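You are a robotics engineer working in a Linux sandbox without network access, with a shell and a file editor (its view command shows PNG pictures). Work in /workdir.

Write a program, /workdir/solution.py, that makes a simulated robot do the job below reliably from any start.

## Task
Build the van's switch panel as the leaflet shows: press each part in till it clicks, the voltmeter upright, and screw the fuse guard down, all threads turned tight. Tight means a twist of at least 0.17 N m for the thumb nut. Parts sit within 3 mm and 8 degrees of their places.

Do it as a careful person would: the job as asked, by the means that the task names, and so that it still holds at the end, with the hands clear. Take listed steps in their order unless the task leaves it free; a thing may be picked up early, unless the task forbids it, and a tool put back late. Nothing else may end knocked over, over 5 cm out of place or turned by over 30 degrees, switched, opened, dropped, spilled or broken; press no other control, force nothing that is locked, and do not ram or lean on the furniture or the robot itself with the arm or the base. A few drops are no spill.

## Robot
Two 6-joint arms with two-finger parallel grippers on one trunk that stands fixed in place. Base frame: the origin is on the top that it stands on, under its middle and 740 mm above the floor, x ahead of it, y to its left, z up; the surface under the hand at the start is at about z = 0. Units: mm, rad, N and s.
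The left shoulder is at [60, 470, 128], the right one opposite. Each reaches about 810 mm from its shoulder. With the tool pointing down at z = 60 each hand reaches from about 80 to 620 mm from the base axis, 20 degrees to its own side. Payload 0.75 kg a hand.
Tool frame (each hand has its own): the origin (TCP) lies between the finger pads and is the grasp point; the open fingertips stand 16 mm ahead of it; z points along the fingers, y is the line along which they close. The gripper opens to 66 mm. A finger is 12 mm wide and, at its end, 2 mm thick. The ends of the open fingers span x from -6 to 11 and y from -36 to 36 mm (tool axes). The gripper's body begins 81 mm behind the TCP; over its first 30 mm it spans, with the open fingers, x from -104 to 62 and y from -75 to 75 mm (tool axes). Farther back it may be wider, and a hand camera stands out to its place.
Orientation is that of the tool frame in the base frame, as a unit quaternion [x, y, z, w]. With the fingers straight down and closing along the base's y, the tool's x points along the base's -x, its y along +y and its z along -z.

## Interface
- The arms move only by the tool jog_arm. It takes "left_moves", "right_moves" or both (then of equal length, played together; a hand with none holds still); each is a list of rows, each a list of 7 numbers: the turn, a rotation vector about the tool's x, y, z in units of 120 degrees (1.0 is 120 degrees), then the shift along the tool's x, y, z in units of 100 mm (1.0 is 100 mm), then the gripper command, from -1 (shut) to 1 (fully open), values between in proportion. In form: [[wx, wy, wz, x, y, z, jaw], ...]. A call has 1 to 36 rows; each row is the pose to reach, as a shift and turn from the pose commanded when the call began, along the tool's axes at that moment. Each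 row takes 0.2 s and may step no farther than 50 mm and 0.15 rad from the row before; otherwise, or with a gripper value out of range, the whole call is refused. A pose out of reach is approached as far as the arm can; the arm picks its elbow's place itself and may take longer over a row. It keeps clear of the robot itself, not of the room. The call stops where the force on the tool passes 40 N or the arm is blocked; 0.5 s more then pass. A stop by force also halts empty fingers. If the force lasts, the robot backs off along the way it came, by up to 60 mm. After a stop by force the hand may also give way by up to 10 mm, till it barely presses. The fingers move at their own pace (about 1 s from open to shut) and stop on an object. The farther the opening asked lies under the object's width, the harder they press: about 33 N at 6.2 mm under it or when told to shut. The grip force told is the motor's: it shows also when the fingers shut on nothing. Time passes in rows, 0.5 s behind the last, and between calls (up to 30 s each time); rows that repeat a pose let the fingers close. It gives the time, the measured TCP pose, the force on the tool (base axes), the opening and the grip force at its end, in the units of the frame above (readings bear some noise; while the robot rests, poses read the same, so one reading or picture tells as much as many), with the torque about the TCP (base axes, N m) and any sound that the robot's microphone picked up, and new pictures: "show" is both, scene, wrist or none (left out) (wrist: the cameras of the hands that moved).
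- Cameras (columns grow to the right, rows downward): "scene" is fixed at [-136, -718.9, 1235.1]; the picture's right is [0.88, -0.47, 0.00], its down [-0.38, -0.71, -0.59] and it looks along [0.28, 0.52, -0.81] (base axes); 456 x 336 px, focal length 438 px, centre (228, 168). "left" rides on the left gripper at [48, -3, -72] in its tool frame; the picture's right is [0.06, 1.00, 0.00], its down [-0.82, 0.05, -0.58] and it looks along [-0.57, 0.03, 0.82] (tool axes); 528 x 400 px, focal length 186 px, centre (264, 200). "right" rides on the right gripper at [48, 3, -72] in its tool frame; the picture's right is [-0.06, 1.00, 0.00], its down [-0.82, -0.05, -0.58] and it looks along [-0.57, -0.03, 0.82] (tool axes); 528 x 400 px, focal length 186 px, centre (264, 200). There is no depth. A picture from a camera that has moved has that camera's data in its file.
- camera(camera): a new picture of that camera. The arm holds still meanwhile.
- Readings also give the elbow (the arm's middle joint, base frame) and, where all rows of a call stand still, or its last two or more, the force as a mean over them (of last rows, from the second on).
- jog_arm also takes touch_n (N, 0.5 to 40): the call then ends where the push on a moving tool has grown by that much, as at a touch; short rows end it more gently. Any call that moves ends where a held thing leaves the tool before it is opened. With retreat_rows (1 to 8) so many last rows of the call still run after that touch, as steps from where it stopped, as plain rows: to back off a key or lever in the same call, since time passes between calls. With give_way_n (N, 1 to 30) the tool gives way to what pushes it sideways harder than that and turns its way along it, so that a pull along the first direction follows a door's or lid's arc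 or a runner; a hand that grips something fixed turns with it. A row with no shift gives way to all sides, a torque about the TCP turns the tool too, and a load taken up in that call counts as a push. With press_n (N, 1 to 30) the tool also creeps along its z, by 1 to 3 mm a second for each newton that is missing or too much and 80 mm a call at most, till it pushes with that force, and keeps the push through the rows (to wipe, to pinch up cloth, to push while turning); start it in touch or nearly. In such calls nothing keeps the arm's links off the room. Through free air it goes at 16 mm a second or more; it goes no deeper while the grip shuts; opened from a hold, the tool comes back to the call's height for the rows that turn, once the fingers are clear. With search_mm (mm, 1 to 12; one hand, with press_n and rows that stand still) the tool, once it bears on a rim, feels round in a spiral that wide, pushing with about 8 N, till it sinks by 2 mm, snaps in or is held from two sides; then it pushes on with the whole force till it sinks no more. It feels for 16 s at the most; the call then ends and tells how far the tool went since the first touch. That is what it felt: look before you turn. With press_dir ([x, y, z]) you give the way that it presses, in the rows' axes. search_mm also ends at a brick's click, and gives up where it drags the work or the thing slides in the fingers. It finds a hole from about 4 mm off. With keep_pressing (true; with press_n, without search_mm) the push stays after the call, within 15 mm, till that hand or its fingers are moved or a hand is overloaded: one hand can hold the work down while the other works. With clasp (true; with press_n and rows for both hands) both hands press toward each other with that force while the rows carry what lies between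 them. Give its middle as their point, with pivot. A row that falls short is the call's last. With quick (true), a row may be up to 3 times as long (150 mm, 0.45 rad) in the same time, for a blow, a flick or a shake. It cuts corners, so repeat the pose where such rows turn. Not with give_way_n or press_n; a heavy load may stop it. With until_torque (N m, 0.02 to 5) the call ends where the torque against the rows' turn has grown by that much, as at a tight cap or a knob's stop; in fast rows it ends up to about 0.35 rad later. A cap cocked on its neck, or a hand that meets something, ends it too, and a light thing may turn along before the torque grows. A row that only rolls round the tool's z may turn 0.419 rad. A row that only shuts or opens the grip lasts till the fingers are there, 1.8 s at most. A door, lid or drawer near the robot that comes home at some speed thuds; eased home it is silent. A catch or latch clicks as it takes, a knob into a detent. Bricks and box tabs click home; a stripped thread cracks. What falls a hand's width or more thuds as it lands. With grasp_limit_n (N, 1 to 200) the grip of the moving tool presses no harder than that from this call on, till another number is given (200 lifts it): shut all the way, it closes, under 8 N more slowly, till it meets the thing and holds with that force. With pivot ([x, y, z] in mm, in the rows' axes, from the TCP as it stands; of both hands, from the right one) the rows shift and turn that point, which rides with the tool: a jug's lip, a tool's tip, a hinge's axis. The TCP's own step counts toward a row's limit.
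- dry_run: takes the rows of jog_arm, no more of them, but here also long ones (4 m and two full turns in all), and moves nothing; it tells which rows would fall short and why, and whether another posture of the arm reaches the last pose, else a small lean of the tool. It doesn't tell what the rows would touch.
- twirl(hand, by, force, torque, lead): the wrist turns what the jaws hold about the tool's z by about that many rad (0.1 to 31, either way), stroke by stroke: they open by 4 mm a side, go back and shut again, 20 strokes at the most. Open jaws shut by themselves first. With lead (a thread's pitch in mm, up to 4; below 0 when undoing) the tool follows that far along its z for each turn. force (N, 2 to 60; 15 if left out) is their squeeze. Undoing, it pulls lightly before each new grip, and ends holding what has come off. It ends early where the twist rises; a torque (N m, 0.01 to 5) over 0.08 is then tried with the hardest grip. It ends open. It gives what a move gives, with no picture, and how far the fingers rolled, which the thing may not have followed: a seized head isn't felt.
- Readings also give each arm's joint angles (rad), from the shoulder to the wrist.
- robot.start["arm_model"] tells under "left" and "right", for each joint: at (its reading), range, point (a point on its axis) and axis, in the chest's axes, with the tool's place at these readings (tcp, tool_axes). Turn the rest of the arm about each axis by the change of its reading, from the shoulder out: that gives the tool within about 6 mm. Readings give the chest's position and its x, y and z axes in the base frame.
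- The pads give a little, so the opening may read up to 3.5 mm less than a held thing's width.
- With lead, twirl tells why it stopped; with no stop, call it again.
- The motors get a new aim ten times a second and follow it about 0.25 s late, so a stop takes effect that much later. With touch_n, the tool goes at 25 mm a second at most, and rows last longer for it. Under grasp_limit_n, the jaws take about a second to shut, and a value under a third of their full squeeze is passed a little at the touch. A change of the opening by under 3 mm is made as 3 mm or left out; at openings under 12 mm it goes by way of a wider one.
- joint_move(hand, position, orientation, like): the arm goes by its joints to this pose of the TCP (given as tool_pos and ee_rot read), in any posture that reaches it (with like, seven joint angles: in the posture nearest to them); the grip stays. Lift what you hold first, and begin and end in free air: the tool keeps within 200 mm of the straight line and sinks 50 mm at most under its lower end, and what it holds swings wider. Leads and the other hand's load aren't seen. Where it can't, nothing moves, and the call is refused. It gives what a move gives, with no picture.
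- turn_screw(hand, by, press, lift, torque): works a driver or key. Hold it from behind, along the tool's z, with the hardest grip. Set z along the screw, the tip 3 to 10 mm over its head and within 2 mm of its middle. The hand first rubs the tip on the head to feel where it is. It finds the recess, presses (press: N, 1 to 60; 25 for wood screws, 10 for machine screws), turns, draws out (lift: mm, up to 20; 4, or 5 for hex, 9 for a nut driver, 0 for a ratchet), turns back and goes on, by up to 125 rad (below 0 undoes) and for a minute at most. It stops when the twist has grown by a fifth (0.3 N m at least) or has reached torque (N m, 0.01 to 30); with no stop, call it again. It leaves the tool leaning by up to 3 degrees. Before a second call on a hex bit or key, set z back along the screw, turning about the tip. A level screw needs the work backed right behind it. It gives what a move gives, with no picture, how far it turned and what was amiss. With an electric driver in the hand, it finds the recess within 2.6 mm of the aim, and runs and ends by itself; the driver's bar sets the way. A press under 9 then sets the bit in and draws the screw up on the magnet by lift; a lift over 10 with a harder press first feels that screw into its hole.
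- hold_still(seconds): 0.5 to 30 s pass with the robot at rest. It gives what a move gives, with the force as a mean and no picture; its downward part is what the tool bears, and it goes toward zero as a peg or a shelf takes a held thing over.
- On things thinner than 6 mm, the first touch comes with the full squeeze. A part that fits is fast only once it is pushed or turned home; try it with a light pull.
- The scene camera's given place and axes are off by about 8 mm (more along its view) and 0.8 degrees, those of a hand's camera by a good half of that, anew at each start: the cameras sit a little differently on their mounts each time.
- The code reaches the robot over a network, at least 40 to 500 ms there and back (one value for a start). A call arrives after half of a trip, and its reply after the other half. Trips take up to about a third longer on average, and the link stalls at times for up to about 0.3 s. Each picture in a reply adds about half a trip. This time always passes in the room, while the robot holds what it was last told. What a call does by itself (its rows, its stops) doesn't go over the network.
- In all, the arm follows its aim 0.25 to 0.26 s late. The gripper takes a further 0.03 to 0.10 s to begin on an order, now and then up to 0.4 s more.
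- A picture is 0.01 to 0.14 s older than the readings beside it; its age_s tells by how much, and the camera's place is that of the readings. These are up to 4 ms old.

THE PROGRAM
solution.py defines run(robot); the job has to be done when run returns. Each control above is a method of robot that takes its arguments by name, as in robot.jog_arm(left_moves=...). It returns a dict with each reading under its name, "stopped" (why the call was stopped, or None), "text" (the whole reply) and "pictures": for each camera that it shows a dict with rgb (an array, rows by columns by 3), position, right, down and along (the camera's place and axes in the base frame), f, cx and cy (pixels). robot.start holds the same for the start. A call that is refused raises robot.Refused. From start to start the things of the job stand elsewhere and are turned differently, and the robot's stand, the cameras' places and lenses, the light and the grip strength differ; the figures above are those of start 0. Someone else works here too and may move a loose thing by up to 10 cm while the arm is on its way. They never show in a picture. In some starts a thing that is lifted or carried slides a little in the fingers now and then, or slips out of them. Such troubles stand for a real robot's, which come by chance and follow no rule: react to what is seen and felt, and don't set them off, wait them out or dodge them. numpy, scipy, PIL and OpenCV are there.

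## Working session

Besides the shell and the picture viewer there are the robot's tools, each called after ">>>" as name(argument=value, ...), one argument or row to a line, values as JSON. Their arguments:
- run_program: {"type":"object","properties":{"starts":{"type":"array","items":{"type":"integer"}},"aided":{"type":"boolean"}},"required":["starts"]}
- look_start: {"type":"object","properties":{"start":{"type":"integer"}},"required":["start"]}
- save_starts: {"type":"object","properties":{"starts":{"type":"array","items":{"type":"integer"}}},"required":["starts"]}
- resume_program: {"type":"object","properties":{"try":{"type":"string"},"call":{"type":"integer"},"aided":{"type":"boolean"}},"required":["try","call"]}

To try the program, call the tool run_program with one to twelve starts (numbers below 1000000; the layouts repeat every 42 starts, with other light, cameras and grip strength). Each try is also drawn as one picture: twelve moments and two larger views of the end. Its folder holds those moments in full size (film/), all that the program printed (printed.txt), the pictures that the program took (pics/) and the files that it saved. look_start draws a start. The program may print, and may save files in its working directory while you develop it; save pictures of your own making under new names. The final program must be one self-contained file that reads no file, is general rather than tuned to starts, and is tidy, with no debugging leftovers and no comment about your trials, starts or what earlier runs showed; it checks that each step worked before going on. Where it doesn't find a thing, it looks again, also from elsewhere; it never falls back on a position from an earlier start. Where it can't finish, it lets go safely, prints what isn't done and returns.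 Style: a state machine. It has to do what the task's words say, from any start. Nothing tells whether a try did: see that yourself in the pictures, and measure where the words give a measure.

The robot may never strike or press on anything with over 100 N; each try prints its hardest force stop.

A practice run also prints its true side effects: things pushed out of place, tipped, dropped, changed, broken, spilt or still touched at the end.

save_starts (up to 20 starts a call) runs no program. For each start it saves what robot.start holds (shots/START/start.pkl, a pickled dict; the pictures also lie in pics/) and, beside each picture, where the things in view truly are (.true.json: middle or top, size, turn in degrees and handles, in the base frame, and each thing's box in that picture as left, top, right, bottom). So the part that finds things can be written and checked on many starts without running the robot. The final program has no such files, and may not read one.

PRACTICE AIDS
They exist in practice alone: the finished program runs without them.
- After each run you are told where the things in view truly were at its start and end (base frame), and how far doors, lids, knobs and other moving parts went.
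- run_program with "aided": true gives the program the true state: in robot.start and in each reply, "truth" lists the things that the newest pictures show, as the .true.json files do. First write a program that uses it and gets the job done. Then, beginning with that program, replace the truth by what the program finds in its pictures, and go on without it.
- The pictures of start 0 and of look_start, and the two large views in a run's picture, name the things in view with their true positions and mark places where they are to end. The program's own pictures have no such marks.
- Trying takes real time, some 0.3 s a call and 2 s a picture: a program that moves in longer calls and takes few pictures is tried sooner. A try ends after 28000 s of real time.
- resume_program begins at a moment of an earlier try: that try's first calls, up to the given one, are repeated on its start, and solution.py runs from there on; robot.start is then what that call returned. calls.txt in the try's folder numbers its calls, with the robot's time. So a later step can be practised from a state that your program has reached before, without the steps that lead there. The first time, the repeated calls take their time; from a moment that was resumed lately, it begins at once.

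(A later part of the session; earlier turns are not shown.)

```bash
cd /workdir && cat src/b_kit.py src/e_survey.py
```

```text
# ----------------------------------------------------------------------------------------------
# Shapes
# ----------------------------------------------------------------------------------------------

class Solid:
    """A painted box between two corners."""

    def __init__(self, paint, size, heights, at=(0, 0)):
        half = np.multiply(size, (0.5, 0.5))
        self.paint = paint
        self.low, self.high = np.r_[np.subtract(at, half), heights[0]], np.r_[at + half, heights[1]]
        self.middle, self.half = (self.low + self.high) / 2, (self.high - self.low) / 2

    def corners(self):
        return np.array(list(itertools.product(*zip(self.low, self.high))))

    def hull(self):
        return self.corners()

    def spans(self, eye, rays):
        first, second = (self.low - eye) / rays, (self.high - eye) / rays
        return np.minimum(first, second), np.maximum(first, second)

    def entry(self, eye, rays):
        """How far along each ray the solid begins; infinite where the ray misses it."""
        near, far = self.spans(eye, rays)
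        near = np.maximum(np.maximum(near[..., 0], near[..., 1]), near[..., 2])
        far = np.minimum(np.minimum(far[..., 0], far[..., 1]), far[..., 2])
        return np.where((near < far) & (near > 0), near, np.inf)

    def edges(self, eye, spacing):
        """Points on the edges that the eye faces, and the edges' directions."""
        points, directions = [], []
        for axis, signs in itertools.product(range(3), itertools.product((-1, 1), repeat=2)):
            corner = np.insert(signs, axis, 0)
            if (corner * (eye - self.middle) > self.half).any():
                count = int(2 * self.half[axis] / spacing)
                along = np.eye(3)[axis]
                points.append(self.middle + (corner + np.outer(spread(count), along)) * self.half)
                directions += [along] * count
        return np.vstack(points + [np.zeros((0, 3))]), np.reshape(directions, (-1, 3))


class Drum(Solid):
    """A painted cylinder along z."""

    def hull(self):
        angles = np.pi * spread(36)
        return self.middle + self.half * [(np.cos(a), np.sin(a), end) for a in angles for end in (-1, 1)]

    def spans(self, eye, rays):
        near, far = super().spans(eye, rays)
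        x, y = eye[..., 0] - self.middle[0], eye[..., 1] - self.middle[1]
        speed, ahead = rays[..., 0] ** 2 + rays[..., 1] ** 2, -rays[..., 0] * x - rays[..., 1] * y
        chord = np.sqrt(np.maximum(ahead ** 2 - speed * (x ** 2 + y ** 2 - self.half[0] ** 2), 0))
        near[..., 0], far[..., 0] = (ahead - chord) / speed, (ahead + chord) / speed
        return near, far

    def edges(self, eye, spacing):
        offset, radius = eye - self.middle, self.half[0]
        angles = np.pi * spread(int(2 * np.pi * radius / spacing))
        outward = np.c_[np.cos(angles), np.sin(angles), 0 * angles]
        points, directions = [], []
        for end in (-1, 1):
            faced = outward[(outward @ offset > radius) | (end * offset[2] > self.half[2])]
            points.append(self.middle + radius * faced + (0, 0, end * self.half[2]))
            directions.append(np.cross((0, 0, 1), faced))
        if length(offset[:2]) > radius:
            heights = spread(int(2 * self.half[2] / spacing)) * self.half[2]
            for angle in heading(offset) + np.array([-1, 1]) * np.arccos(radius / length(offset[:2])):
                points.append(self.middle + [(radius * np.cos(angle), radius * np.sin(angle), 0)]
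                              + np.outer(heights, (0, 0, 1)))
                directions.append(np.tile((0, 0, 1), (len(heights), 1)))
        return np.vstack(points), np.vstack(directions)


def spread(count):
    """So many evenly spaced values that lie well inside -1 to 1."""
    return (2 * np.arange(count) + 1) / max(count, 1) - 1


def first_hit(solids, eye, rays):
    """The index of the solid that each ray meets first, -1 for none, and how far along it."""
    rays = np.where(rays == 0, 1e-9, rays)
    entries = np.array([solid.entry(eye, rays) for solid in solids])
    depth = entries.min(0)
    return np.where(np.isfinite(depth), entries.argmin(0), -1), depth


# ----------------------------------------------------------------------------------------------
# The kit
# ----------------------------------------------------------------------------------------------

MAT, RACK, FACE = 9.0, 17.0, 53.0
MAT_SIZE, MAT_AT, RACK_SIZE, RACK_AT = (280.0, 860.0), (-10.0, 0.0), (19.0, 191.0), (0.2, 310.0)
CONSOLE, GUARD = (150.0, 320.0), (205.0, 26.0)
COLUMNS = (108.0, 69.0, 30.0, -9.0)
ROCKER_ROW, FUSE_ROW = 33.9, -46.0
ROCKER_HOLE, ROUND_HOLE = (36.2, 20.8), 28.4
ROUND_HOLES = {"voltmeter": (33.9, -78.0), "charger": (33.9, -130.0), "outlet": (-40.0, -130.0)}
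SHAFT, SHAFT_TOP = (-40.0, -85.0), FACE + 13
STUDS, STUD_TOP = ((-46.0, 140.0), (-46.0, -41.0)), FACE + 25


def floor_height(points):
    """The height of the bench, the mat or the console under points, a little inside their rims."""
    height = 0.0
    for size, at, top in ((MAT_SIZE, MAT_AT, MAT), (RACK_SIZE, RACK_AT, RACK), (CONSOLE, (0, 0), FACE)):
        inside = (np.multiply(size, 0.5) - abs(points[..., :2] - at)).min(-1)
        height = np.where((inside > -1.5) & (points[..., 2] > top - 2) | (inside > 2.5), top, height)
    return height


@dataclass(eq=False)
class Part:
    """A part of the kit. Its own z points up when it is seated, its x along its longer side.

    It meets the console at the height "entry" above its seat, and the fingers bring it down to
    "leeway" above it. The voltmeter's "dial" is the angle from its x to the top of its scale.
    "decoys" are spots where it was sought in vain, "picks" the tool poses that were tried on it.
    """
    name: str
    kind: str
    solids: list
    seat: np.ndarray
    entry: float
    leeway: float
    unseen: tuple = ()
    place: np.ndarray = None
    dial: float = None
    done: bool = False
    tumbled: bool = False
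    decoys: list = field(default_factory=list)
    picks: list = field(default_factory=list)

    @property
    def round(self):
        return isinstance(self.solids[0], Drum)

    @property
    def colour(self):
        """The paint by which the part is best told from the others."""
        return next((solid.paint for solid in self.solids if solid.paint not in ("black", "steel", "white", "hole")
                     and solid.half[2] > 0.5), "black")

    @property
    def half(self):
        return np.max([solid.high for solid in self.solids], axis=0)

    @cached_property
    def hull(self):
        return np.vstack([solid.hull() for solid in (*self.solids, *self.unseen) if solid.half[2] > 0.5])

    @cached_property
    def balls(self):
        """Balls without thickness all over the part's hull."""
        points = np.vstack([self.hull * (t, 1, 1) for t in np.linspace(1, 0, int(self.half[0] / 20) + 1)])
        return np.c_[points, np.zeros(len(points))]

    @cached_property
    def undersides(self):
        """The directions, in the part's frame, that can point down while it rests on level ground."""
        faces = np.unique(ConvexHull(self.hull).equations.round(3), axis=0)
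        normals, depths = unit(faces[:, :3]), -faces[:, 3]
        return normals[depths < np.where(normals @ normals.T > 0.85, depths, np.inf).min(1) + 0.01]

    @property
    def halfway(self):
        """The height above its seat under which the part has surely found its way in."""
        return (self.entry + self.leeway) / 2

    @property
    def started(self):
        """Whether the part was last seen standing in its seat, whether or not it is home."""
        foot = carry(self.place, (0, 0, -self.half[2])) - carry(self.seat, (0, 0, -self.half[2]))
        return length(foot[:2]) < 3 and lean(self.place[:3, 2]) < 20 and foot[2] < self.halfway + 2

    def askew(self, place):
        """By how many degrees a pose turns the voltmeter's scale from upright."""
        return wrap(np.degrees(heading(place[:3, 0])) + self.dial, 360)

    def toppled(self, place):
        """The pose turned on to its nearest underside."""
        down = place[:3, :3] @ self.undersides[(self.undersides @ place[2, :3]).argmin()]
        axis = np.cross(down, (0, 0, -1))
        return pose(spin(unit(axis) * np.arctan2(length(axis), -down[2])) @ place[:3, :3], place[:3, 3])

    def on_level_ground(self, place):
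        return np.ptp(floor_height(carry(place, 1.15 * self.hull) + (0, 0, 100))) == 0

    def wobble(self, place):
        """By how many degrees a pose on level ground misses a stable one."""
        return lean(self.toppled(place)[:3, :3] @ place[2, :3]) if self.on_level_ground(place) else 0.0

    def hover(self, places):
        """How far the part's lowest point is above the bench, the mat or the console in each pose."""
        points = self.hull @ places[..., :3, :3].swapaxes(-1, -2) + places[..., None, :3, 3]
        return (points[..., 2] - floor_height(points)).min(-1)

    def bodies(self, place=None):
        return [(self.place if place is None else place, solid) for solid in (*self.solids, *self.unseen)]


def discs(height, *layers):
    return [Drum(paint, size, (height - 0.1, height + 0.02 * (i + 1))) for i, (paint, size) in enumerate(layers)]


def kit():
    """The parts in the leaflet's order."""
    parts = []
    for colour, y in zip(("yellow", "blue", "green", "red"), COLUMNS):
        solids = [Solid("black", (35.0, 20.2), (-17, 5)), Solid(colour, (43.2, 24), (5, 7.3)),
                  Solid(colour, (36.6, 19.4), (7.3, 16.6))]
        parts.append(Part(colour + " rocker", "rocker", solids, shift(ROCKER_ROW, y, FACE - 5), 22, 11))
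    tops = {"voltmeter": [("steel", 33.4), ("white", 31)], "charger": [("teal", 33.4), ("black", 25)],
            "outlet": [("black", 33.4), ("white", 21.3), ("black", 18.2), ("brass", 4)]}
    for name, ((bezel, size), *layers) in tops.items():
        solids = [Drum("black", 27.7, (-17, 6.5)), Drum(bezel, 35.6, (6.5, 15.6)), Drum(bezel, size, (15.6, 16.7))]
        seat = shift(*ROUND_HOLES[name], FACE - 6.5)
        parts.append(Part(name, "module", solids + discs(16.7, *layers), seat, 23.5, 6))
    solids = [Drum("black", 24, (-8, 7)), Drum("black", 22.6, (7, 8)), Drum("hole", 6, (-8.02, -7.9))]
    parts.append(Part("knob", "knob", solids, shift(*SHAFT, FACE + 10), 11, 4))
    for colour, y in zip(("orange", "red", "brown", "blue"), COLUMNS):
        solids = [Solid(colour, (18.9, 4.9), (-2.7, 9.5)), Solid("print", (7.6, 4.4), (9.4, 9.52))]
        solids += [Solid("steel", (5.3, 0.8), (-9.5, -2.7), (x, 0)) for x in (-4.55, 4.55)]
        seat = shift(FUSE_ROW, y, FACE + 2.7) @ turn_deg(2, 90)
        parts.append(Part(colour + " fuse", "fuse", solids, seat, 6.8, 5.5))
    seat = shift(*np.mean(STUDS, axis=0), FACE + 9) @ turn_deg(2, 90)
    solids = [Solid("clear", GUARD, (8.9, 9))] + [Drum("any", 6.4, (8.9, 9.02), (x, 0)) for x in (-90.5, 90.5)]
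    parts.append(Part("guard", "guard", solids, seat, STUD_TOP - FACE, 1, (Solid("any", GUARD, (-9, 8.9)),)))
    for name, stud in zip(("left nut", "right nut"), STUDS):
        solids = [Drum("brass", 25, (-3.5, 6.5)), Drum("brass", 12, (-6.5, -3.5)), *discs(6.5, ("hole", 6))]
        parts.append(Part(name, "nut", solids, shift(*stud, FACE + 24), 7.5, 6))
    return parts


def furniture(robot_foot):
    """All that stands fixed on the bench, as (pose, solid)."""
    solids = [Solid("table", (740, 1170), (-50, 0), (0, robot_foot[1])),
              Solid("wood", MAT_SIZE, (0, MAT - 0.1), MAT_AT), Solid("mat", MAT_SIZE, (MAT - 0.1, MAT), MAT_AT),
              Solid("wood", CONSOLE, (MAT, FACE - 3)), Solid("white", CONSOLE, (FACE - 3, FACE)),
              Solid("grey", RACK_SIZE, (MAT, RACK), RACK_AT),
              Drum("any", 12, (FACE, FACE + 1.5), SHAFT), Drum("any", 6, (FACE, SHAFT_TOP), SHAFT)]
    solids += [Drum("any", 6, (FACE, STUD_TOP), stud) for stud in STUDS]
    solids += [Solid("grey", (11, 25), (FACE, FACE + 3.3), (FUSE_ROW, y)) for y in COLUMNS]
    solids += [Solid("any", size, (FACE - 1, FACE + 0.1), at)
               for size, at in (((72, 160), (17, 50)), ((50, 90), (26, -104)), ((50, 86), (-48, -108)))]
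    solids += [Solid("black", (26, 26), (MAT, MAT + 14), (69 * i, 154 * j)) for i in (-1, 1) for j in (-1, 1)]
    bodies = [(np.eye(4), solid) for solid in solids]
    bodies.append((shift(148, 15, 0) @ turn_deg(1, 30), Solid("any", (140, 500), (0, 320), (70, 0))))
    robot = [Drum("any", 110, (0, 30)), Drum("any", 60, (0, 600))]
    for y in (-470, 470):
        robot += [Drum("any", 200, (0, 20), (60, y)), Drum("any", 134, (0, 160), (60, y)),
                  Solid("any", (260, 280), (0, 130), (-50, y))]
    return bodies + [(shift(*robot_foot[:2], 0), solid) for solid in robot]


# ----------------------------------------------------------------------------------------------
# Keeping track of the parts
# ----------------------------------------------------------------------------------------------

MAP_PITCH = 4.0
MAP = np.stack(np.meshgrid(np.arange(-290, 270, MAP_PITCH), np.arange(-590, 590, MAP_PITCH), [0.0],
                           indexing="ij"), -1)[:, :, 0]
MAP[..., 2] = floor_height(MAP + (0, 0, 100))
FAINT_FIT, GOOD_FIT = 0.12, 0.3


def paint_maps(paints, looks, height, anywhere):
    """For each paint, the mean evidence of it at a height above each spot of the bench.

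    Unless the search is to go anywhere, it leaves out the console and what is seen against unknown things.
    """
    points = MAP + (0, 0, height)
    total, count = np.zeros((len(paints), *MAP.shape[:2])), np.full(MAP.shape[:2], 0.3)
    for look in looks:
        pixels = look.view.project(points)
        seen = look.open_to(points) & (np.linalg.norm(points - look.view.camera[:3, 3], axis=-1) < 480)
        seen &= anywhere | (MAP[..., 2] < FACE) & (look.at(look.backdrop, pixels, 2) != ANY)
        total[:, seen] += look.evidence([PAINT_NAMES.index(paint) for paint in paints], pixels[seen])
        count += seen
    return total / count


def peaks(image, least, apart):
    """The map's cells at which an image has its high points, highest first."""
    tops = (image >= cv2.dilate(image, np.ones((2 * apart + 1,) * 2))) & (image > least)
    return sorted(map(tuple, np.argwhere(tops)), key=lambda cell: -image[cell])


def nearest_looks(looks, spot, count=4):
    seeing = [look for look in looks if look.open_to(spot[None], 15)[0]]
    return sorted(seeing, key=lambda look: length(look.view.camera[:3, 3] - spot))[:count]


def find_guard(part, looks):
    """The clear guard's pose, by a search for a strip of its size, and the fit's quality."""
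    shown = paint_maps(["clear"], looks, 18, bool(part.picks))[0].clip(-0.4, 1)
    x, y = np.meshgrid(*[np.arange(-32, 33) * MAP_PITCH] * 2, indexing="ij")
    found = []
    for yaw in np.radians(np.arange(0, 180, 3)):
        along, across = abs(x * np.cos(yaw) + y * np.sin(yaw)), abs(y * np.cos(yaw) - x * np.sin(yaw))
        strip, around = ((along < GUARD[0] / 2 + extra) & (across < GUARD[1] / 2 + extra) for extra in (0, 12))
        score = cv2.filter2D(shown, -1, (1.0 * strip - 0.5 * (around & ~strip)) / strip.sum())
        cell = np.unravel_index(score.argmax(), score.shape)
        found.append((score[cell], shift(*MAP[cell] + (0, 0, 9)) @ turn(2, yaw)))
    return fit_guard(part, settled(part, max(found, key=lambda item: item[0])[1]), looks)


def fit_guard(part, place, looks):
    """The guard's pose near a given one, and the fit's quality: that of its edges, if its tint shows between them."""
    ends = [carry(place, (x, 0, 9)) for x in (-80, 0, 80)]
    looks = list({id(look): look for end in ends for look in nearest_looks(looks, end, 3)}.values())
    if not looks:
        return place, 0.0
    place, edges = max((refine(part, place @ shift(x, 0, 0), looks, (6, 4, 4, 3, 2, 1.5), (0.01, 0.1, 0.1, 10, 10, 3))
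                        for x in (-14, -7, 0, 7, 14)), key=lambda fit: fit[1])
    top = carry(place, [(x, y, 9) for x in range(-80, 81, 8) for y in (-6, 6)])
    tint = np.concatenate([look.evidence([PAINT_NAMES.index("clear")], look.view.project(top[look.open_to(top)]))[0]
                           for look in looks] + [[0]]).mean()
    return place, min(edges, 1.5 * tint)


class Bench:
    """The furniture, and the parts as they were last seen."""

    def __init__(self, robot_foot):
        self.fixed = furniture(robot_foot)
        self.parts = kit()

    def bodies(self, *without):
        return [body for part in self.parts if part.place is not None and part not in without for body in part.bodies()]

    def scene(self, *without):
        return Scene(self.fixed + self.bodies(*without))

    def loose(self):
        return [part for part in self.parts if not part.done and part.place is not None]

    def lost(self):
        return [part for part in self.parts if not part.done and part.place is None]

    def looks(self, views):
        return [Look(view, self.scene(*self.loose())) for view in views]

    def amid_others(self, part, looks):
        return [look.including(self.bodies(part)) for look in looks]

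    def refit(self, part, looks):
        """A part's pose near where it was last seen, and the fit's quality."""
        looks, spot = self.amid_others(part, looks), part.place[:3, 3]
        if part.kind == "guard":
            return fit_guard(part, part.place, looks)
        looks = nearest_looks(looks, spot)
        fits = [polish(part, [part.place], looks, Match(part, spot, looks, 36)), fit_near(part, spot, looks)]
        if length((part.place - part.seat)[:2, 3]) < 15:
            fits.append(fit_at_seat(part, looks))
        return max(fits, key=lambda fit: fit[1])

    def confirm(self, part, looks):
        """Corrects a part's pose by close looks; it is lost if they show nothing or another part there."""
        place, quality = self.refit(part, looks)
        #dev dev.fit('close', part, place, self.amid_others(part, looks), quality, place[:3, 3] - part.place[:3, 3], round(lean(place[:3, 2])))
        if quality < GOOD_FIT:
            part.decoys.append(part.place[:3, 3])
        part.place = place if quality > GOOD_FIT else None
        looks = self.amid_others(part, looks)
        for other in self.parts:
            if part.place is not None and not other.done and other.kind == part.kind != "nut" and other is not part:
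                if judge(other, place, looks, Match(other, place[:3, 3], looks, 36))[1] > quality + 0.04:
                    #dev log('it is the', other.name)
                    part.place, other.place = other.place, place
                    return self.confirm(other, looks)

    def review(self, looks, *besides):
        """Marks as lost the parts that are no longer where some looks should show them."""
        for part in self.loose():
            spot = part.place[:3, 3]
            near = [look for look in nearest_looks(self.amid_others(part, looks), spot)
                    if length(look.view.camera[:3, 3] - spot) < 280]
            if part not in besides and len(near) > 1 and part.kind != "guard":
                if Match(part, spot, near).quality(part.place) < 0.1:
                    place, quality = self.refit(part, looks)
                    #dev log('review', part.name, round(quality, 2), place[:3, 3] - spot)
                    part.place = place if quality > GOOD_FIT else None

    def discover(self, looks, least):
        """Finds lost parts among what the looks show and the known things do not explain."""
        looks, missing = [look.including(self.bodies()) for look in looks], []
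        while self.lost() != missing:
            missing = self.lost()
            for kinds in (("rocker", "module"), ("nut", "knob"), ("fuse",), ("guard",)):
                wanted = [part for part in self.lost() if part.kind in kinds]
                for quality, part, place in sorted(self.candidates(wanted, looks), key=lambda fit: -fit[0]):
                    if quality > least and part.place is None and self.unclaimed(part, place[:3, 3]):
                        #dev log('found', part.name, round(quality, 2), place[:3, 3], round(lean(place[:3, 2])))
                        part.place = place
                        for look in looks:
                            look.add(part.bodies())

    def unclaimed(self, part, spot):
        """Whether a spot is neither another part's nor one where close looks did not show this part."""
        return (all(length(other.place[:3, 3] - spot) > 9 + other.half[1] for other in self.loose())
                and sum(length(decoy - spot) < 20 for decoy in part.decoys) < 2)

    def candidates(self, parts, looks):
        """Fits of some parts at the spots that show most of their colours: (quality, part, pose)."""
        fits = []
        for colour, kind in sorted({(part.colour, part.kind) for part in parts}):
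            alike = [part for part in parts if (part.colour, part.kind) == (colour, kind)]
            if kind == "guard":
                place, quality = find_guard(alike[0], looks)
                return [(quality, alike[0], place)]
            size, paints = alike[0].half[2], [colour] + ["white"] * (colour == "black" and kind == "module")
            heights, anywhere = (4, 10) if kind == "fuse" else (size, 2 * size), any(part.picks for part in alike)
            layers = [cv2.GaussianBlur(paint_maps(paints, looks, height, anywhere).max(0).clip(0), (0, 0),
                                       size / 2 / MAP_PITCH) for height in heights]
            spots = [MAP[cell] + (0, 0, heights[np.argmax([layer[cell] for layer in layers])])
                     for cell in peaks(np.max(layers, axis=0), 0.12, 4)]
            for part in alike:
                for spot in [spot for spot in spots if self.unclaimed(part, spot)][:2 + 2 * len(alike) + 4 * anywhere]:
                    place, quality = fit_near(part, spot, nearest_looks(looks, spot))
                    fits.append((quality, part, place))
        return fits


def console_error(look, point):
    """By how much the console, near a point, lies off where the arm's readings put it."""
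    view = look.view
    heights = view.camera[2, 3] + look.depth * look.rays[..., 2]
    clear = cv2.resize((heights < FACE + 1).astype(np.uint8), view.free.shape[::-1]) * view.free
    found = sight_marks(view, FACE_MARKS, view.camera, clear, 3)
    if found is None:
        return np.zeros(3)
    camera, spread_ = found
    seen = carry(inverse(camera), point)
    slopes = camera[:3, :3] @ np.c_[np.cross(np.eye(3), seen).T, np.eye(3)]
    return np.linalg.solve(np.eye(3) + slopes @ spread_ @ slopes.T / 0.8 ** 2, carry(view.camera, seen) - point)
```

```bash
cd /workdir && cat src/f_arm.py src/g_look.py
```

```text
# ----------------------------------------------------------------------------------------------
# One arm: calibration and motion
# ----------------------------------------------------------------------------------------------

ROW_TURN, ROW_SHIFT, ROWS_PER_CALL = np.radians(120), 100.0, 36
FRICTION_LAG = np.radians([0.27, 0.11, 0.47, 0.15, 0.10, 0.34])
LOAD_LAG = np.radians([0.0, 0.07, 0.0, 0.0, 0.0, 0.0])
SAG = np.radians([0.0, 0.143, 0.14, 0.8, 0.6, 0.0])
STIFFNESS = np.array([150, 210, 215, 45, 58, 15])
CONSOLE_AHEAD, CROSSING_HEIGHT, PARK = 340.0, 52.0, (-110, 400, 230)
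STROKE = 5.5
ERROR_SPREAD = np.r_[np.radians([8, 0.7, 0.7, 3, 2]), np.radians([0.6, 0.6, 4]), 5, 5, 5, 200, 200, 5]
SIGHT_NOISE = np.diag(np.r_[np.radians([0.07] * 3), 0.2, 0.2, 0.2] ** 2)


def read_pose(reply, name):
    return pose(Rotation.from_quat(reply[name + "_ee_rot"]).as_matrix(), reply[name + "_tool_pos"])


class Arm:
    """Turns poses in the bench frame into the robot's rows, and its readings back into poses."""

    def __init__(self, robot, name, sounds):
        self.robot, self.name, self.sounds = robot, name, sounds
        self.side = 1 if name == "left" else -1
        self.linkage = Linkage(name, robot.start)
        picture = robot.start["pictures"][name]
        camera = pose(np.array([picture["right"], picture["down"], picture["along"]]).T, picture["position"])
        self.given_mount = nudge(difference(read_pose(robot.start, name), camera))
        self.offsets = np.zeros(6)
        self.mount_error = np.zeros(6)
        self.base = np.array([-CONSOLE_AHEAD, 0, 0])
        self.sightings = []
        self.jaw = 1.0
        self.trim = np.zeros(6)
        self.load = np.zeros((0, 4))
        self.take_readings(robot.start)
        self.aim = self.joints - self.sag(self.joints)

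    # -- what the arm knows of itself

    def take_readings(self, reply):
        self.reply = reply
        self.joints = self.linkage.sharpened(np.delete(reply[self.name + "_joint angles"], 2), read_pose(reply, self.name))
        self.opening = reply[self.name + "_opening"]
        self.force, self.moment = np.array(reply[self.name + "_ft_force"]), np.array(reply[self.name + "_moment"])
        self.sounds += str(reply.get("heard", "")).split()

    def tool_at(self, q):
        return shift(*self.base) @ self.linkage.tool(q + self.offsets)

    @property
    def tool(self):
        return self.tool_at(self.joints)

    @property
    def tips(self):
        return carry(self.tool, (PAD_MIDDLE, 0, FINGERTIP))

    @property
    def twist(self):
        """The torque that resists a roll of the hand."""
        return float(-self.moment @ self.tool[:3, 2])

    def mount(self):
        return self.given_mount @ nudge(self.mount_error)

    def posture(self, tool, opening=FULL_OPENING):
        """The joint angles for a tool pose, with the wrist bent the usual way; None if out of range."""
        for q in self.linkage.solutions(shift(*-self.base) @ tool)[:1]:
            q = wrap(q - self.offsets)
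            if self.linkage.room(q) > 0.06 and q[4] > 0.25 and not self.linkage.too_near_foot(q, opening):
                return q
        return None

    def parked(self):
        return self.posture(shift(*np.multiply(PARK, (1, self.side, 1))) @ DOWN)

    def posture_near(self, tool, q):
        found = self.linkage.nearest(shift(*-self.base) @ tool, q + self.offsets)
        return None if found is None else found - self.offsets

    def calibrate(self):
        """Fits the joints' offsets, the camera's mount and the arm's place to all sightings."""
        start = np.r_[self.offsets[:5], self.mount_error, self.base]
        expected = np.r_[np.zeros(11), self.base[:2], 0]
        weights = [np.linalg.inv(np.linalg.cholesky(spread + SIGHT_NOISE)) for _, _, spread in self.sightings]

        def misfit(values):
            self.offsets = np.r_[values[:5], self.offsets[5]]
            self.mount_error, self.base = values[5:11], values[11:]
            mount = self.mount()
            errors = [weight @ difference(camera, self.tool_at(q) @ mount)
                      for (q, camera, _), weight in zip(self.sightings, weights)]
            return np.r_[np.ravel(errors), (values - expected) / ERROR_SPREAD]

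        best = least_squares(misfit, start, x_scale=ERROR_SPREAD, loss="soft_l1", f_scale=2.0)
        return float(np.sqrt(np.mean(misfit(best.x) ** 2)))

    def sight(self, view, reach):
        found = sight_marks(view, FACE_MARKS, view.camera, view.free, reach)
        if found is not None:
            self.sightings.append((view.joints, *found))
        return found is not None

    def find_finger_roll(self, views):
        """Sets the last joint's offset so that the fingertips in the pictures lie along the tool's y."""
        blend = copy.copy(views[0])
        blend.rgb = np.mean([view.rgb for view in views], axis=0)
        found = sight_marks(blend, finger_marks(blend.opening), self.mount(), np.ones_like(blend.free), 10)
        if found is None:
            raise Setback(f"the {self.name} camera does not show the fingers where they belong")
        tips = np.array([(PAD_MIDDLE, side * blend.opening / 2, FINGERTIP) for side in (-1, 1)])
        eye, rays = self.mount()[:3, 3], carry(inverse(found[0]), tips) @ self.mount()[:3, :3].T
        tips = eye + rays * (FINGERTIP - eye[2]) / rays[:, 2:]
        roll = heading(tips[1] - tips[0]) - np.pi / 2
        self.offsets[5] += self.linkage.sense * roll
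        self.mount_error = difference(self.given_mount, turn(2, -roll) @ self.mount())

    def pause(self, seconds):
        self.take_readings(self.robot.hold_still(seconds=seconds))

    def look(self):
        return View(self.robot.camera(camera=self.name)["pictures"][self.name], self)

    # -- rows

    def sag(self, q):
        return SAG * self.linkage.weight_torques(q)

    def lag(self, q):
        return FRICTION_LAG + LOAD_LAG * abs(self.linkage.weight_torques(q))

    def aims(self, path):
        """Aims that lead a path by what friction and weight will hold the joints back."""
        q, aims = self.joints, []
        lead = np.clip(self.aim - self.trim + self.sag(q) - q, -self.lag(q), self.lag(q))
        for target in path:
            lag = self.lag(target)
            lead = np.clip(lead + 40 * (target - q), -lag, lag)
            aims.append(target + lead - self.sag(target) + self.trim)
            q = target
        return aims

    def send(self, aims, look=False, row_turn=0.135, **options):
        """Plays aims as rows, one to a row or more where a row would be too long; gives a picture if asked."""
        queue = []
        for last, aim in itertools.pairwise([self.aim, *aims]):
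            step = difference(self.linkage.tool(last), self.linkage.tool(aim))
            count = int(max(length(step[:3]) / row_turn, length(step[3:]) / 45)) + 1
            queue += [last + (aim - last) * (i + 1) / count for i in range(count)]
        while queue:
            now, queue = queue[:ROWS_PER_CALL], queue[ROWS_PER_CALL:]
            start = self.linkage.tool(self.aim)
            steps = [difference(start, self.linkage.tool(aim)) for aim in now]
            rows = [np.r_[step[:3] / ROW_TURN, step[3:] / ROW_SHIFT, self.jaw].round(9).tolist() for step in steps]
            show = "wrist" if look and not queue else "none"
            self.take_readings(self.robot.jog_arm(**{self.name + "_moves": rows}, show=show, **options))
            self.aim = now[-1]
            #dev dev.short(self)
            if self.reply["stopped"]:
                self.infer_aim()
                if "until_torque" in options:
                    return None
                raise Setback(f"the {self.name} arm was stopped: {self.reply['stopped']}")
            if "out of reach" in self.reply["text"] and abs(self.joints - self.aim).max() > 0.05:
                self.reset_aim()
                raise Setback(f"the {self.name} arm fell short of its aim")
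        return View(self.reply["pictures"][self.name], self) if look else None

    def follow(self, path, look=False):
        """Goes through joint postures and comes to rest in the last."""
        aims = self.aims(path)
        return self.send(aims + aims[-1:] * (2 if look else 1), look)

    def swing(self, start, end):
        """The postures on the way by the joints."""
        count = int(np.abs(end - start).max() / 0.1) + 2
        return [start + (end - start) * t for t in (1 - np.cos(np.linspace(0, np.pi, count + 3)[1:])) / 2]

    def line(self, q, end, step=12.0):
        """The postures on the straight way from a posture to a tool pose; None if there is none."""
        start = self.tool_at(q)
        way = difference(start, end)
        count = int(max(length(way[3:]) / step, length(way[:3]) / 0.1)) + 1
        path = []
        for i in range(count):
            following = self.posture_near(start @ nudge(way * (i + 1) / count), q)
            if following is None or self.linkage.room(following) < 0.03 or np.abs(following - q).max() > 0.35:
                return None
            q = following
            path.append(q)
        return path

    def slack(self, scene, q, opening=None, enough=20.0, laden=True):
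        """The least gap between the scene and the forearm, the hand and what it holds."""
        frames = [shift(*self.base) @ frame for frame in self.linkage.frames(q + self.offsets)]
        fingers = finger_pair(self.opening if opening is None else opening)
        forearm = np.array([(x, 0, 0, 50) for x in range(0, 300, 50)])
        groups = (moved(frames[-1], np.vstack([fingers, self.load]) if laden else fingers),
                  moved(frames[-1], BODY_BALLS), moved(frames[2], forearm))
        return min(scene.slack(group, enough) for group in groups)

    def lowest(self, q):
        """The height of the lowest point of the fingers and of what they hold."""
        return moved(self.tool_at(q), np.vstack([finger_pair(self.opening), self.load]))[:, 2].min()

    def raised(self, q, height):
        """A posture with the hand higher up: straight above, or else by the shoulder alone."""
        above = self.posture_near(shift(0, 0, height) @ self.tool_at(q), q)
        if above is not None and self.linkage.room(above) > 0.03 and above[4] > 0.2:
            return above
        return q - (0, height / 500, 0, 0, 0, 0)

    def travel(self, scene, goal, look=False):
        """Goes to a posture by the joints, with the hand raised and led round as far as the way needs it."""
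        wanted = min(self.slack(scene, self.joints) - 2, self.slack(scene, goal) - 2, 14.0)
        ways = []
        far = length((self.tool_at(goal) - self.tool)[:3, 3]) > 40
        for detour, height in itertools.product(([], [self.parked()]), (0, 40, 80, 130, 200)):
            first, last = (self.raised(q, max(height, far * (CROSSING_HEIGHT - self.lowest(q)))) for q in (self.joints, goal))
            stops = [self.joints, first, *detour, last, goal]
            path = [q for start, end in itertools.pairwise(stops) if np.abs(end - start).max() > 0.01
                    for q in self.swing(start, end)] + [goal]
            ways.append((min(self.slack(scene, start + (end - start) * t)
                             for start, end in itertools.pairwise([self.joints] + path) for t in (0.5, 1)), path))
            if ways[-1][0] >= wanted:
                break
        slack, path = max(ways, key=lambda way: way[0])
        if slack < min(wanted, 3.0):
            raise Setback(f"the {self.name} arm finds no free way")
        self.trim = np.zeros(6)
        return self.follow(path, look)

    def glide(self, end, step=12.0):
        path = self.line(self.joints, end, step)
        if path is None:
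            raise Setback(f"the {self.name} arm cannot go straight there")
        self.follow(path)

    def withdraw(self, way):
        """Moves the hand off by a shift in the bench frame, or else upwards, and sets its aim right."""
        path = self.line(self.joints, shift(*way) @ self.tool, 6)
        self.follow(path or self.swing(self.joints, self.raised(self.joints, length(way))))
        self.reset_aim()

    def miss(self, tool):
        """How far the fingertips are from where a tool pose would have them."""
        tips = [(PAD_MIDDLE, y, z) for y in (-15, 15) for z in (5, 30)]
        return float(np.linalg.norm(carry(tool, tips) - carry(self.tool, tips), axis=1).max())

    def settle(self, tool, within=0.7, tries=4):
        """Corrects the aim, in free air, until the tool has come to a pose that it was sent to."""
        target = self.posture_near(tool, self.joints)
        for _ in range(tries):
            if self.miss(tool) < within:
                break
            self.trim = np.clip(self.trim + 0.8 * (target - self.joints), -0.03, 0.03)
            self.follow([target])

    def relax(self):
        """Aims at where the tool is, so that it neither creeps nor strains against anything."""
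        self.trim = np.zeros(6)
        self.send([self.joints - self.sag(self.joints)])

    def open_to(self, opening):
        """Sets the opening for the rows to come."""
        self.jaw = float(np.clip(2 * opening / FULL_OPENING - 1, -1, 1))

    def set_jaw(self, opening):
        self.open_to(opening)
        self.send([self.aim] * 2)

    def reset_aim(self, q=None):
        """Sets the aim in free air, to a posture or to stay put, by the one call that takes an absolute pose."""
        q = self.joints - self.sag(self.joints) if q is None else q
        tool = self.linkage.tool(q)
        self.take_readings(self.robot.joint_move(
            hand=self.name, position=tool[:3, 3].tolist(), like=np.insert(q, 2, 0).tolist(),
            orientation=Rotation.from_matrix(tool[:3, :3]).as_quat().tolist()))
        self.aim, self.trim = q, np.zeros(6)

    # -- in touch with things

    def give(self, q, point, force):
        """How far beyond a posture the soft joints must aim for a point of the hand to push with a force."""
        points, axes, _ = self.linkage.axes(q + self.offsets)
        return np.cross(axes, point - self.base - points) @ force / 1000 / STIFFNESS

    def lower(self, tool, heights):
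        """Lowers the tool through some heights over a pose until it bears; gives the height reached."""
        for wanted in heights:
            self.glide(shift(0, 0, wanted) @ tool, 2.5)
            height = (self.tool - tool)[2, 3]
            #dev log('lower', round(wanted, 1), (self.tool - tool)[:3, 3], self.force)
            if height > wanted + 1.8:
                break
        return height

    def comes_free(self):
        """Pulls lightly upwards; tells whether the hand, with what it holds, follows."""
        start = self.tool
        self.glide(shift(0, 0, 3.5) @ start, 2)
        #dev log('pull', (self.tool - start)[:3, 3], self.force)
        return (self.tool - start)[2, 3] > 2.1

    def push(self, tools, point, forces):
        """Goes through tool poses, one to a row, while a point of the hand pushes down with some forces."""
        path = [self.joints]
        for tool in tools:
            path.append(self.posture_near(tool, path[-1]))
            if path[-1] is None:
                raise Setback(f"the {self.name} arm cannot push there")
        self.send([aim + self.give(q, point, (0, 0, -force))
                   for aim, q, force in zip(self.aims(path[1:]), path[1:], np.broadcast_to(forces, len(tools)))])

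    def roll(self, angle, step=0.4, **options):
        """Rolls the hand about the tool's z by the last joint alone."""
        count = int(abs(angle) / step) + 1
        aims = [self.aim + np.eye(6)[5] * self.linkage.sense * angle * (i + 1) / count for i in range(count)]
        self.send(aims, row_turn=0.41, **options)

    def spare_roll(self, tool):
        """By how much the hand can roll back from a pose, to have a whole stroke ahead of it."""
        return self.linkage.sense * wrap(self.posture_near(tool, self.joints)[5]) + STROKE / 2

    def wrench(self, wanted):
        """Rolls on in small steps until a twist resists the hand; gives the most that did over two steps."""
        twists, most = [0.0], 0.0
        while len(twists) < 13 and most < wanted:
            self.roll(0.05)
            twists.append(self.twist)
            most = max(most, np.mean(twists[-2:]))
        #dev log('wrench', np.round(twists[1:], 2), self.force, self.opening)
        return most

    def infer_aim(self):
        """Takes the aim from the readings, after a call that has stopped or has moved it by itself."""
        self.aim = self.joints
        if "commanded pose is now the measured one" not in self.reply["text"]:
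            #dev log('AIM UNKNOWN', self.reply['stopped'])
            self.aim = self.joints - self.sag(self.joints) - self.give(self.joints, self.tool[:3, 3], self.force)

    def feel_in(self, radius, force):
        """Presses straight down and feels round until what the hand holds has found its way in."""
        lower = self.posture_near(shift(0, 0, -1) @ self.tool, self.joints)
        down = unit(difference(self.linkage.tool(self.joints), self.linkage.tool(lower))[3:])
        rows = {self.name + "_moves": [[0] * 6 + [self.jaw]] * 2}
        self.take_readings(self.robot.jog_arm(**rows, press_n=force, press_dir=down.tolist(), search_mm=radius))
        self.infer_aim()


# ----------------------------------------------------------------------------------------------
# Where to look from
# ----------------------------------------------------------------------------------------------

CALIBRATION_VIEWS = ((90, 155, 0, 0, 0), (60, 145, 60, 0, 20), (60, 145, -60, 0, -15), (60, 135, -120, 25, 0),
                     (40, 130, -90, 40, 0), (100, 135, 0, 25, 25), (130, 135, 30, -20, 0),
                     (90, 135, 90, 0, -20), (90, 130, -30, 10, -30))


def leaning(towards, degrees, yaw):
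    """The tool's axes when it points down, turned by a yaw and leant so that the hand lies to one side."""
    return turn_deg(2, towards) @ turn_deg(1, degrees) @ turn_deg(2, yaw - towards) @ DOWN


def learn_from(arm, view):
    """Finds the console anywhere in a view and adds it to the arm's sightings; tells whether that worked."""
    score, console = find_console(view)
    view.camera = inverse(console) @ view.camera
    if score < 0.4 or not arm.sight(view, 14):
        return False
    if len(arm.sightings) == 1:
        arm.base = arm.base - console[:3, 3]
    arm.calibrate()
    return True


def calibrate_on_console(arm):
    """Finds the console from above, then looks at it from many postures to learn the arm's errors."""
    arm.sightings, views = [], []
    for x, y in ((-20, 90), (-50, 40), (-20, 160)):
        views.append(arm.follow(arm.swing(arm.joints, arm.posture(shift(x, arm.side * y, 230) @ DOWN)), look=True))
        if learn_from(arm, views[-1]):
            break
    else:
        raise Setback(f"the {arm.name} camera does not find the console")
    for y, z, yaw, sideways, ahead in CALIBRATION_VIEWS:
        q = arm.posture(shift(-15, arm.side * y, z) @ turn_deg(0, -arm.side * sideways) @ turn_deg(1, ahead)
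                        @ turn_deg(2, arm.side * yaw) @ DOWN)
        if q is not None:
            views.append(arm.follow(arm.swing(arm.joints, q), look=True))
            learn_from(arm, views[-1])
    arm.sightings = []
    for view in views:
        view.camera = arm.tool_at(view.joints) @ arm.mount()
        arm.sight(view, 6)
    if len(arm.sightings) < 6 or arm.calibrate() > 2:
        raise Setback(f"the {arm.name} camera's views of the console do not agree")
    arm.find_finger_roll(views)


def survey_postures(arm, round_):
    """Postures from which the camera sees each spot on this arm's side of the bench twice or more.

    Each further round of them looks from other places.
    """
    varied = shift(35 * np.sin(2.1 * round_), 35 * np.sin(1.3 * round_), -25 * (round_ % 3)) @ turn_deg(2, 35 * np.sin(2 * round_))
    stands = ((-130, 60, 0), (-150, 260, 0), (-130, 470, 0), (-30, 330, 90), (20, 480, 0), (30, 300, 0),
              (90, 420, 0), (-10, 400, -90), (-130, 200, -90), (30, 90, 0))
    return [q for x, y, yaw in stands
            if (q := arm.posture(shift(x, arm.side * y, 190) @ varied @ turn_deg(2, arm.side * yaw) @ DOWN)) is not None]


def close_postures(arm, scene, part, count=3):
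    """Postures from which the camera sees a part between the fingers, from well spread directions."""
    options, spot, distance = [], part.place[:3, 3], 95.0 if part.kind == "guard" else 55.0
    leans = [(0, 0)] + list(itertools.product(range(0, 360, 60), (18, 36)))
    for (towards, degrees), back in itertools.product(leans, (distance, distance + 35)):
        if len(options) > 14 and degrees != 18:
            continue
        for yaw in range(0, 360, 30):
            tool = shift(*spot) @ leaning(towards, degrees, yaw) @ shift(10, 0, -back)
            q = arm.posture(tool)
            if q is not None and abs(q[5]) < 2.8 and arm.slack(scene, q, FULL_OPENING, 12) > 10:
                eye = (tool @ arm.mount())[:3, 3]
                low = spot + [(x, y, -3) for x in (-12, 12) for y in (-12, 12)]
                hidden = (scene.depths(eye, low - eye).min(0) < 0.88).mean()
                cost = 0.004 * degrees + 0.004 * (back - distance) + hidden + 0.02 * abs(lean(unit(eye - spot)) - 28)
                options.append((cost, unit(eye - spot), q))
    chosen = []
    while options and len(chosen) < count:
        chosen.append(min(options, key=lambda option: option[0] + 0.02 * abs(option[2] - arm.joints).sum()
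                          - min([0.7] + [length(option[1] - other[1]) for other in chosen])))
        options = [option for option in options if option is not chosen[-1]]
    return sorted((q for _, _, q in chosen), key=lambda q: q[5] * (1 if arm.joints[5] < 0 else -1))
```

```bash
cd /workdir && cat src/h_plan.py && cat ed.py exp/full.py && (python3 t70.py "[4,8,35]" 0 > o1.txt 2>&1 &) 
```

```text
# ----------------------------------------------------------------------------------------------
# Choosing grasps
# ----------------------------------------------------------------------------------------------

APPROACH, LIFT, FINGER_ROOM = 32.0, 30.0, 10.0
REST_SPOTS = ([(-112, y) for y in range(-240, 241, 60)] + [(-195, y) for y in (-120, -40, 40, 120)]
              + [(x, y) for x in (-50, 40) for y in (-290, -225, 225, 290)])
REGRASP_EFFORT, STEEPEST_LEAN = 3.0, 57.0


@dataclass(eq=False)
class Grasp:
    """The tool's pose in a part's frame, the part's width between the fingers, and their room around it.

    Only a square grasp, with the pads flat on the part, is fit to take it to its seat.
    """
    tool: np.ndarray
    width: float
    room: float = FINGER_ROOM
    square: bool = True

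    @property
    def tilt(self):
        return lean(-self.tool[:3, 2])


def grasp_at(frame, depth, width, middle=PAD_MIDDLE):
    """The grasp along a frame's x, from its z, with its origin so deep behind the fingertips."""
    return Grasp(frame @ turn_deg(2, 90) @ DOWN @ shift(-middle, 0, depth - FINGERTIP), width)


def grasps_of(part):
    """Grasps across the guard, and along the x of other parts, so that these can be tipped upright."""
    if part.kind == "guard":
        return [grasp_at(shift(-32, 0, 0) @ turn_deg(2, -90) @ turn_deg(0, tilt), 5, GUARD[1])
                for tilt in (0, -12, 12, -24, 24)]
    grasps = []
    for tilt in np.arange(180, -180, -15 if part.round else -7.5):
        tilted = turn_deg(0, tilt)
        sine, cosine = tilted[2, 1:3]
        if part.kind == "rocker":
            grasps.append(grasp_at(shift(0, 0, 6.2) @ tilted, 7, 43.2))
        elif part.kind == "fuse":
            aside = np.sign(sine) * (1.9 - 5 * abs(cosine)) * (abs(sine) > 0.3)
            grasps.append(grasp_at(shift(0, aside, 4.4 - 2.4 * cosine) @ tilted, 0, 18.9))
        elif part.kind == "module" and abs(tilt) < 120:
            grasps.append(grasp_at(shift(0, 0, 11.5) @ tilted, 6, 35.6))
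        elif part.kind == "module":
            grasps.append(grasp_at(shift(0, 0, -9) @ tilted, 5, 27.7))
        elif part.kind == "knob":
            grasps.append(grasp_at(tilted, 4, 24))
        else:
            grasps.append(grasp_at(shift(0, 0, 1.5) @ tilted, 5, 25, PAD_MIDDLE if tilt else 0))
    return grasps


def makeshift_grasps(part):
    """For a part in a tight spot: the usual grasps with less room, and pinches from above any way round."""
    less = shift(0, 0, 0 if part.kind == "fuse" else -2.5)
    grasps = [Grasp(grasp.tool @ less, grasp.width, FINGER_ROOM / 2) for grasp in grasps_of(part)]
    depth = min(4, part.place[2, 3] - carry(part.place, part.hull)[:, 2].min() - 0.4)
    for yaw, aside, tilt in itertools.product(range(0, 360, 15), (0, -4, 4), (0, -20, 20, -38, 38)):
        frame = shift(*part.place[:3, 3]) @ turn_deg(2, yaw) @ shift(0, aside, 0)
        across = carry(inverse(frame) @ part.place, part.hull)[:, 0]
        frame = frame @ shift((across.min() + across.max()) / 2, 0, abs(tilt) / 12) @ turn_deg(0, tilt)
        if np.ptp(across) < FULL_OPENING - FINGER_ROOM:
            grasps.append(Grasp(grasp_at(inverse(part.place) @ frame, depth, 0).tool, np.ptp(across), 6, False))
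    return grasps


def alike_turns(part, place):
    """The turns about its own axis, in degrees, that leave a part's shape as it is."""
    if not part.round:
        return 0, 180
    return np.degrees(np.arctan2(-place[2, 0], place[2, 1])) + np.arange(0, 360, 15)


def standing(part, turned, height):
    """A turned pose of a part, with its lowest point at some height."""
    return shift(0, 0, height - carry(turned, part.hull)[:, 2].min()) @ turned


def effort(arm, scene, tool, opening, gap, margin=4.0):
    """How awkward it is to have the open hand at a pose and to come and go; infinite if it cannot be."""
    if lean(-tool[:3, 2]) > STEEPEST_LEAN:
        return np.inf
    postures = []
    for place in (tool, tool @ shift(0, 0, -APPROACH), shift(0, 0, LIFT) @ tool):
        postures.append(arm.posture(place, opening))
        if postures[-1] is None or abs(postures[-1] - postures[0]).max() > 0.6:
            return np.inf
    fingers = scene.slack(moved(tool, finger_pair(opening)), 6)
    if fingers < gap or scene.slack(moved(tool, BODY_BALLS), 5) < margin or arm.slack(scene, postures[1], opening, 5, False) < margin:
        return np.inf
    q = postures[0]
    return ((lean(-tool[:3, 2]) / 45) ** 2 + max(0, 0.5 - arm.linkage.room(q)) * 3 + max(0, 0.7 - q[4]) * 2
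            + max(0, -0.3 - q[2]) + max(0, gap + 2 - fingers) / 3)


def easiest(ways):
    """Of tuples that begin with an effort, the one with the least; None if none can be done."""
    return min((way for way in ways if np.isfinite(way[0])), key=lambda way: way[0], default=None)


class Planner:
    """Finds the ways to take one part to its seat: at once, or by putting it down in a better pose."""

    def __init__(self, arms, bench, part, held=False):
        self.arms, self.part = arms, part
        self.scene = bench.scene(part)
        self.grasps = grasps_of(part)
        self.gap = -0.2 if part.kind == "fuse" else 0.8
        self.held = held
        self.steepest = {"nut": 4, "module": 22, "knob": 22}.get(part.kind, 62) + 3 * held
        self.seat_way, self.rest_way, self.outlook = map(cache, (self.seat_way, self.rest_way, self.outlook))

    def effort(self, arm, grasp, place):
        """The grasp that the hand has in fact is allowed closer to things than the planned ones."""
        gap, margin = (self.gap - 1.5, 0.5) if self.held and grasp not in self.grasps else (self.gap, 4.0)
        return effort(arm, self.scene, place @ grasp.tool, grasp.width + grasp.room, gap, margin)

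    def seat_way(self, arm, grasp, dial):
        """(effort, pose) of the best way round in which to hold the part to its seat, or None."""
        part = self.part
        if not grasp.square or grasp.tilt > self.steepest:
            return None
        turns = alike_turns(part, part.seat) if dial is None else (-dial,)
        return easiest((1.5 * self.effort(arm, grasp, shift(0, 0, part.leeway) @ seat), seat)
                       for seat in (part.seat @ turn_deg(2, angle) for angle in turns))

    def outlook(self, spot, yaw, tilt):
        """The effort that remains once the part rests in a pose; infinite if there is no room for it."""
        place = settled(self.part, shift(*spot, 30) @ turn_deg(2, yaw) @ turn_deg(0, tilt))
        balls = moved(shift(0, 0, 3) @ place, self.part.balls)
        if self.scene.slack(balls, 3) < 2.9 or np.ptp(floor_height(balls[:, :3] + (0, 0, 100))) > 0:
            return np.inf
        picks = self.picks(self.grasps, place, None)
        way = self.direct(picks) or easiest((8 + cost + grasp.tilt / 10 + abs(spot[1]) / 100,)
                                            for cost, _, grasp, _, _ in picks)
        return REGRASP_EFFORT + way[0] if way else np.inf

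    def rests(self, arm, grasp, tilt):
        """The ways to let go of the part so that it comes to rest with some tilt: (effort, pose)."""
        part = self.part
        releases = [(0, 0), (0, 4)] if part.kind == "guard" else [(0, 0), (6, 0), (-6, 0), (12, 0), (-12, 0), (0, 4)]
        tipped = [(abs(askew) / 12 + drop / 2, standing(part, turn_deg(0, tilt + askew), drop)) for askew, drop in releases]
        for spot, yaw in itertools.product(REST_SPOTS, range(0, 360, 30)):
            stand = shift(*spot, floor_height(np.r_[spot, 100])) @ turn_deg(2, yaw)
            for cost, place in tipped:
                cost += self.effort(arm, grasp, stand @ place)
                if np.isfinite(cost):
                    alike_yaw = 0 if part.round and tilt == 0 else (yaw + 180 * (tilt < 0)) % (360 if tilt else 180)
                    yield cost + self.outlook(spot, alike_yaw, abs(tilt)), stand @ place
                    break

    def rest_way(self, arm, grasp):
        """(effort, pose) of the best place in which to let go of the part for another grasp, or None."""
        upright = None if self.part.kind == "fuse" else easiest(self.rests(arm, grasp, 0))
        if upright or self.part.kind == "guard":
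            return upright
        return easiest(way for tilt in (90, -90) for way in self.rests(arm, grasp, tilt))

    def makeshift_rest(self, arm, grasp):
        """(effort, pose) of a place in which to set the part down however it hangs in the fingers, or None."""
        ways = []
        for spot, yaw, tilt in itertools.product(REST_SPOTS, range(0, 360, 45), (0, -25, 25)):
            hanging = turn_deg(2, yaw) @ turn_deg(1, tilt) @ DOWN @ inverse(grasp.tool)
            hanging[:3, 3] = (*spot, 0)
            place = standing(self.part, hanging, floor_height(np.r_[spot, 100]) + 3)
            if self.scene.slack(moved(shift(0, 0, 12) @ place, self.part.balls), 15) > 14:
                ways.append((self.effort(arm, grasp, place) + 20, place))
        return easiest(ways)

    def picks(self, grasps, place, dial):
        """Each way to pick the part up from a pose: (effort, arm, grasp, alike pose, dial)."""
        picks = []
        for grasp in grasps:
            for angle in alike_turns(self.part, place) if grasp.square else (0,):
                alike = place @ turn_deg(2, angle)
                tool = alike @ grasp.tool
                if lean(-tool[:3, 2]) <= STEEPEST_LEAN and abs(tool[2, 1]) < (0.3 if self.part.round else 0.8):
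                    picks += [(self.effort(arm, grasp, alike) + 3 * abs(tool[2, 1]), arm, grasp, alike,
                               None if dial is None else dial - angle) for arm in self.arms]
        return [pick for pick in picks if np.isfinite(pick[0])]

    def direct(self, picks):
        """The best of some picks after which the part can go straight to its seat, or None."""
        return easiest((cost + way[0], arm, grasp, alike, dial) for cost, arm, grasp, alike, dial in picks
                       if (way := self.seat_way(arm, grasp, dial)))

    @staticmethod
    def varied(picks):
        """The easiest picks that differ in the arm, the tilt or the side that the camera is on."""
        kinds = {}
        for pick in sorted(picks, key=lambda pick: pick[0]):
            _, arm, grasp, _, _ = pick
            kinds.setdefault((arm, round(grasp.tilt / 15 + 0.1), grasp.tool[2, 0] > 0), pick)
        return kinds.values()

    def fresh(self, picks):
        """Picks made dearer for each like one that was tried on the part, and dropped after three."""
        for cost, arm, grasp, alike, dial in picks:
            steps = [difference(tool, alike @ grasp.tool) for tool in self.part.picks]
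            tries = sum(length(step[:3]) < 0.3 and length(step[3:]) < 20 for step in steps)
            if tries < 3:
                yield cost + 1.5 * tries ** 2, arm, grasp, alike, dial

    def pick(self):
        """The pick to begin with, or None."""
        part = self.part
        for grasps in (self.grasps, makeshift_grasps(part)):
            picks = list(self.fresh(self.picks(grasps, part.place, part.dial)))
            best = self.direct(picks)
            bound = REGRASP_EFFORT + (3 if part.kind == "fuse" else 0.5)
            for cost, arm, grasp, alike, dial in self.varied(picks):
                if (best is None or cost + bound < best[0]) and (way := self.rest_way(arm, grasp)):
                    best = easiest([(cost + way[0], arm, grasp, alike, dial)] + [best] * bool(best))
            if best:
                return best
        return None


def sub(path,old,new,count=1):
    p='/workdir/src/'+path+'.py'; s=open(p).read()
    assert s.count(old)>=1,('missing',path,old[:70])
    assert count==0 or s.count(old)==count,('many',path,old[:70],s.count(old))
    open(p,'w').write(s.replace(old,new))
def cut(path,start,end,new):
    """replace from start up to (not including) end"""
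    p='/workdir/src/'+path+'.py'; s=open(p).read(); assert s.count(start)==1,('start',path,start,s.count(start))
    i=s.index(start); j=s.index(end,i+1) if end else len(s); open(p,'w').write(s[:i]+new+s[j:])
def run(robot):
    robot=dev.Rec(robot); job=Job(robot)
    try: job.run(job.calibrate)
    finally: dev.save()
```

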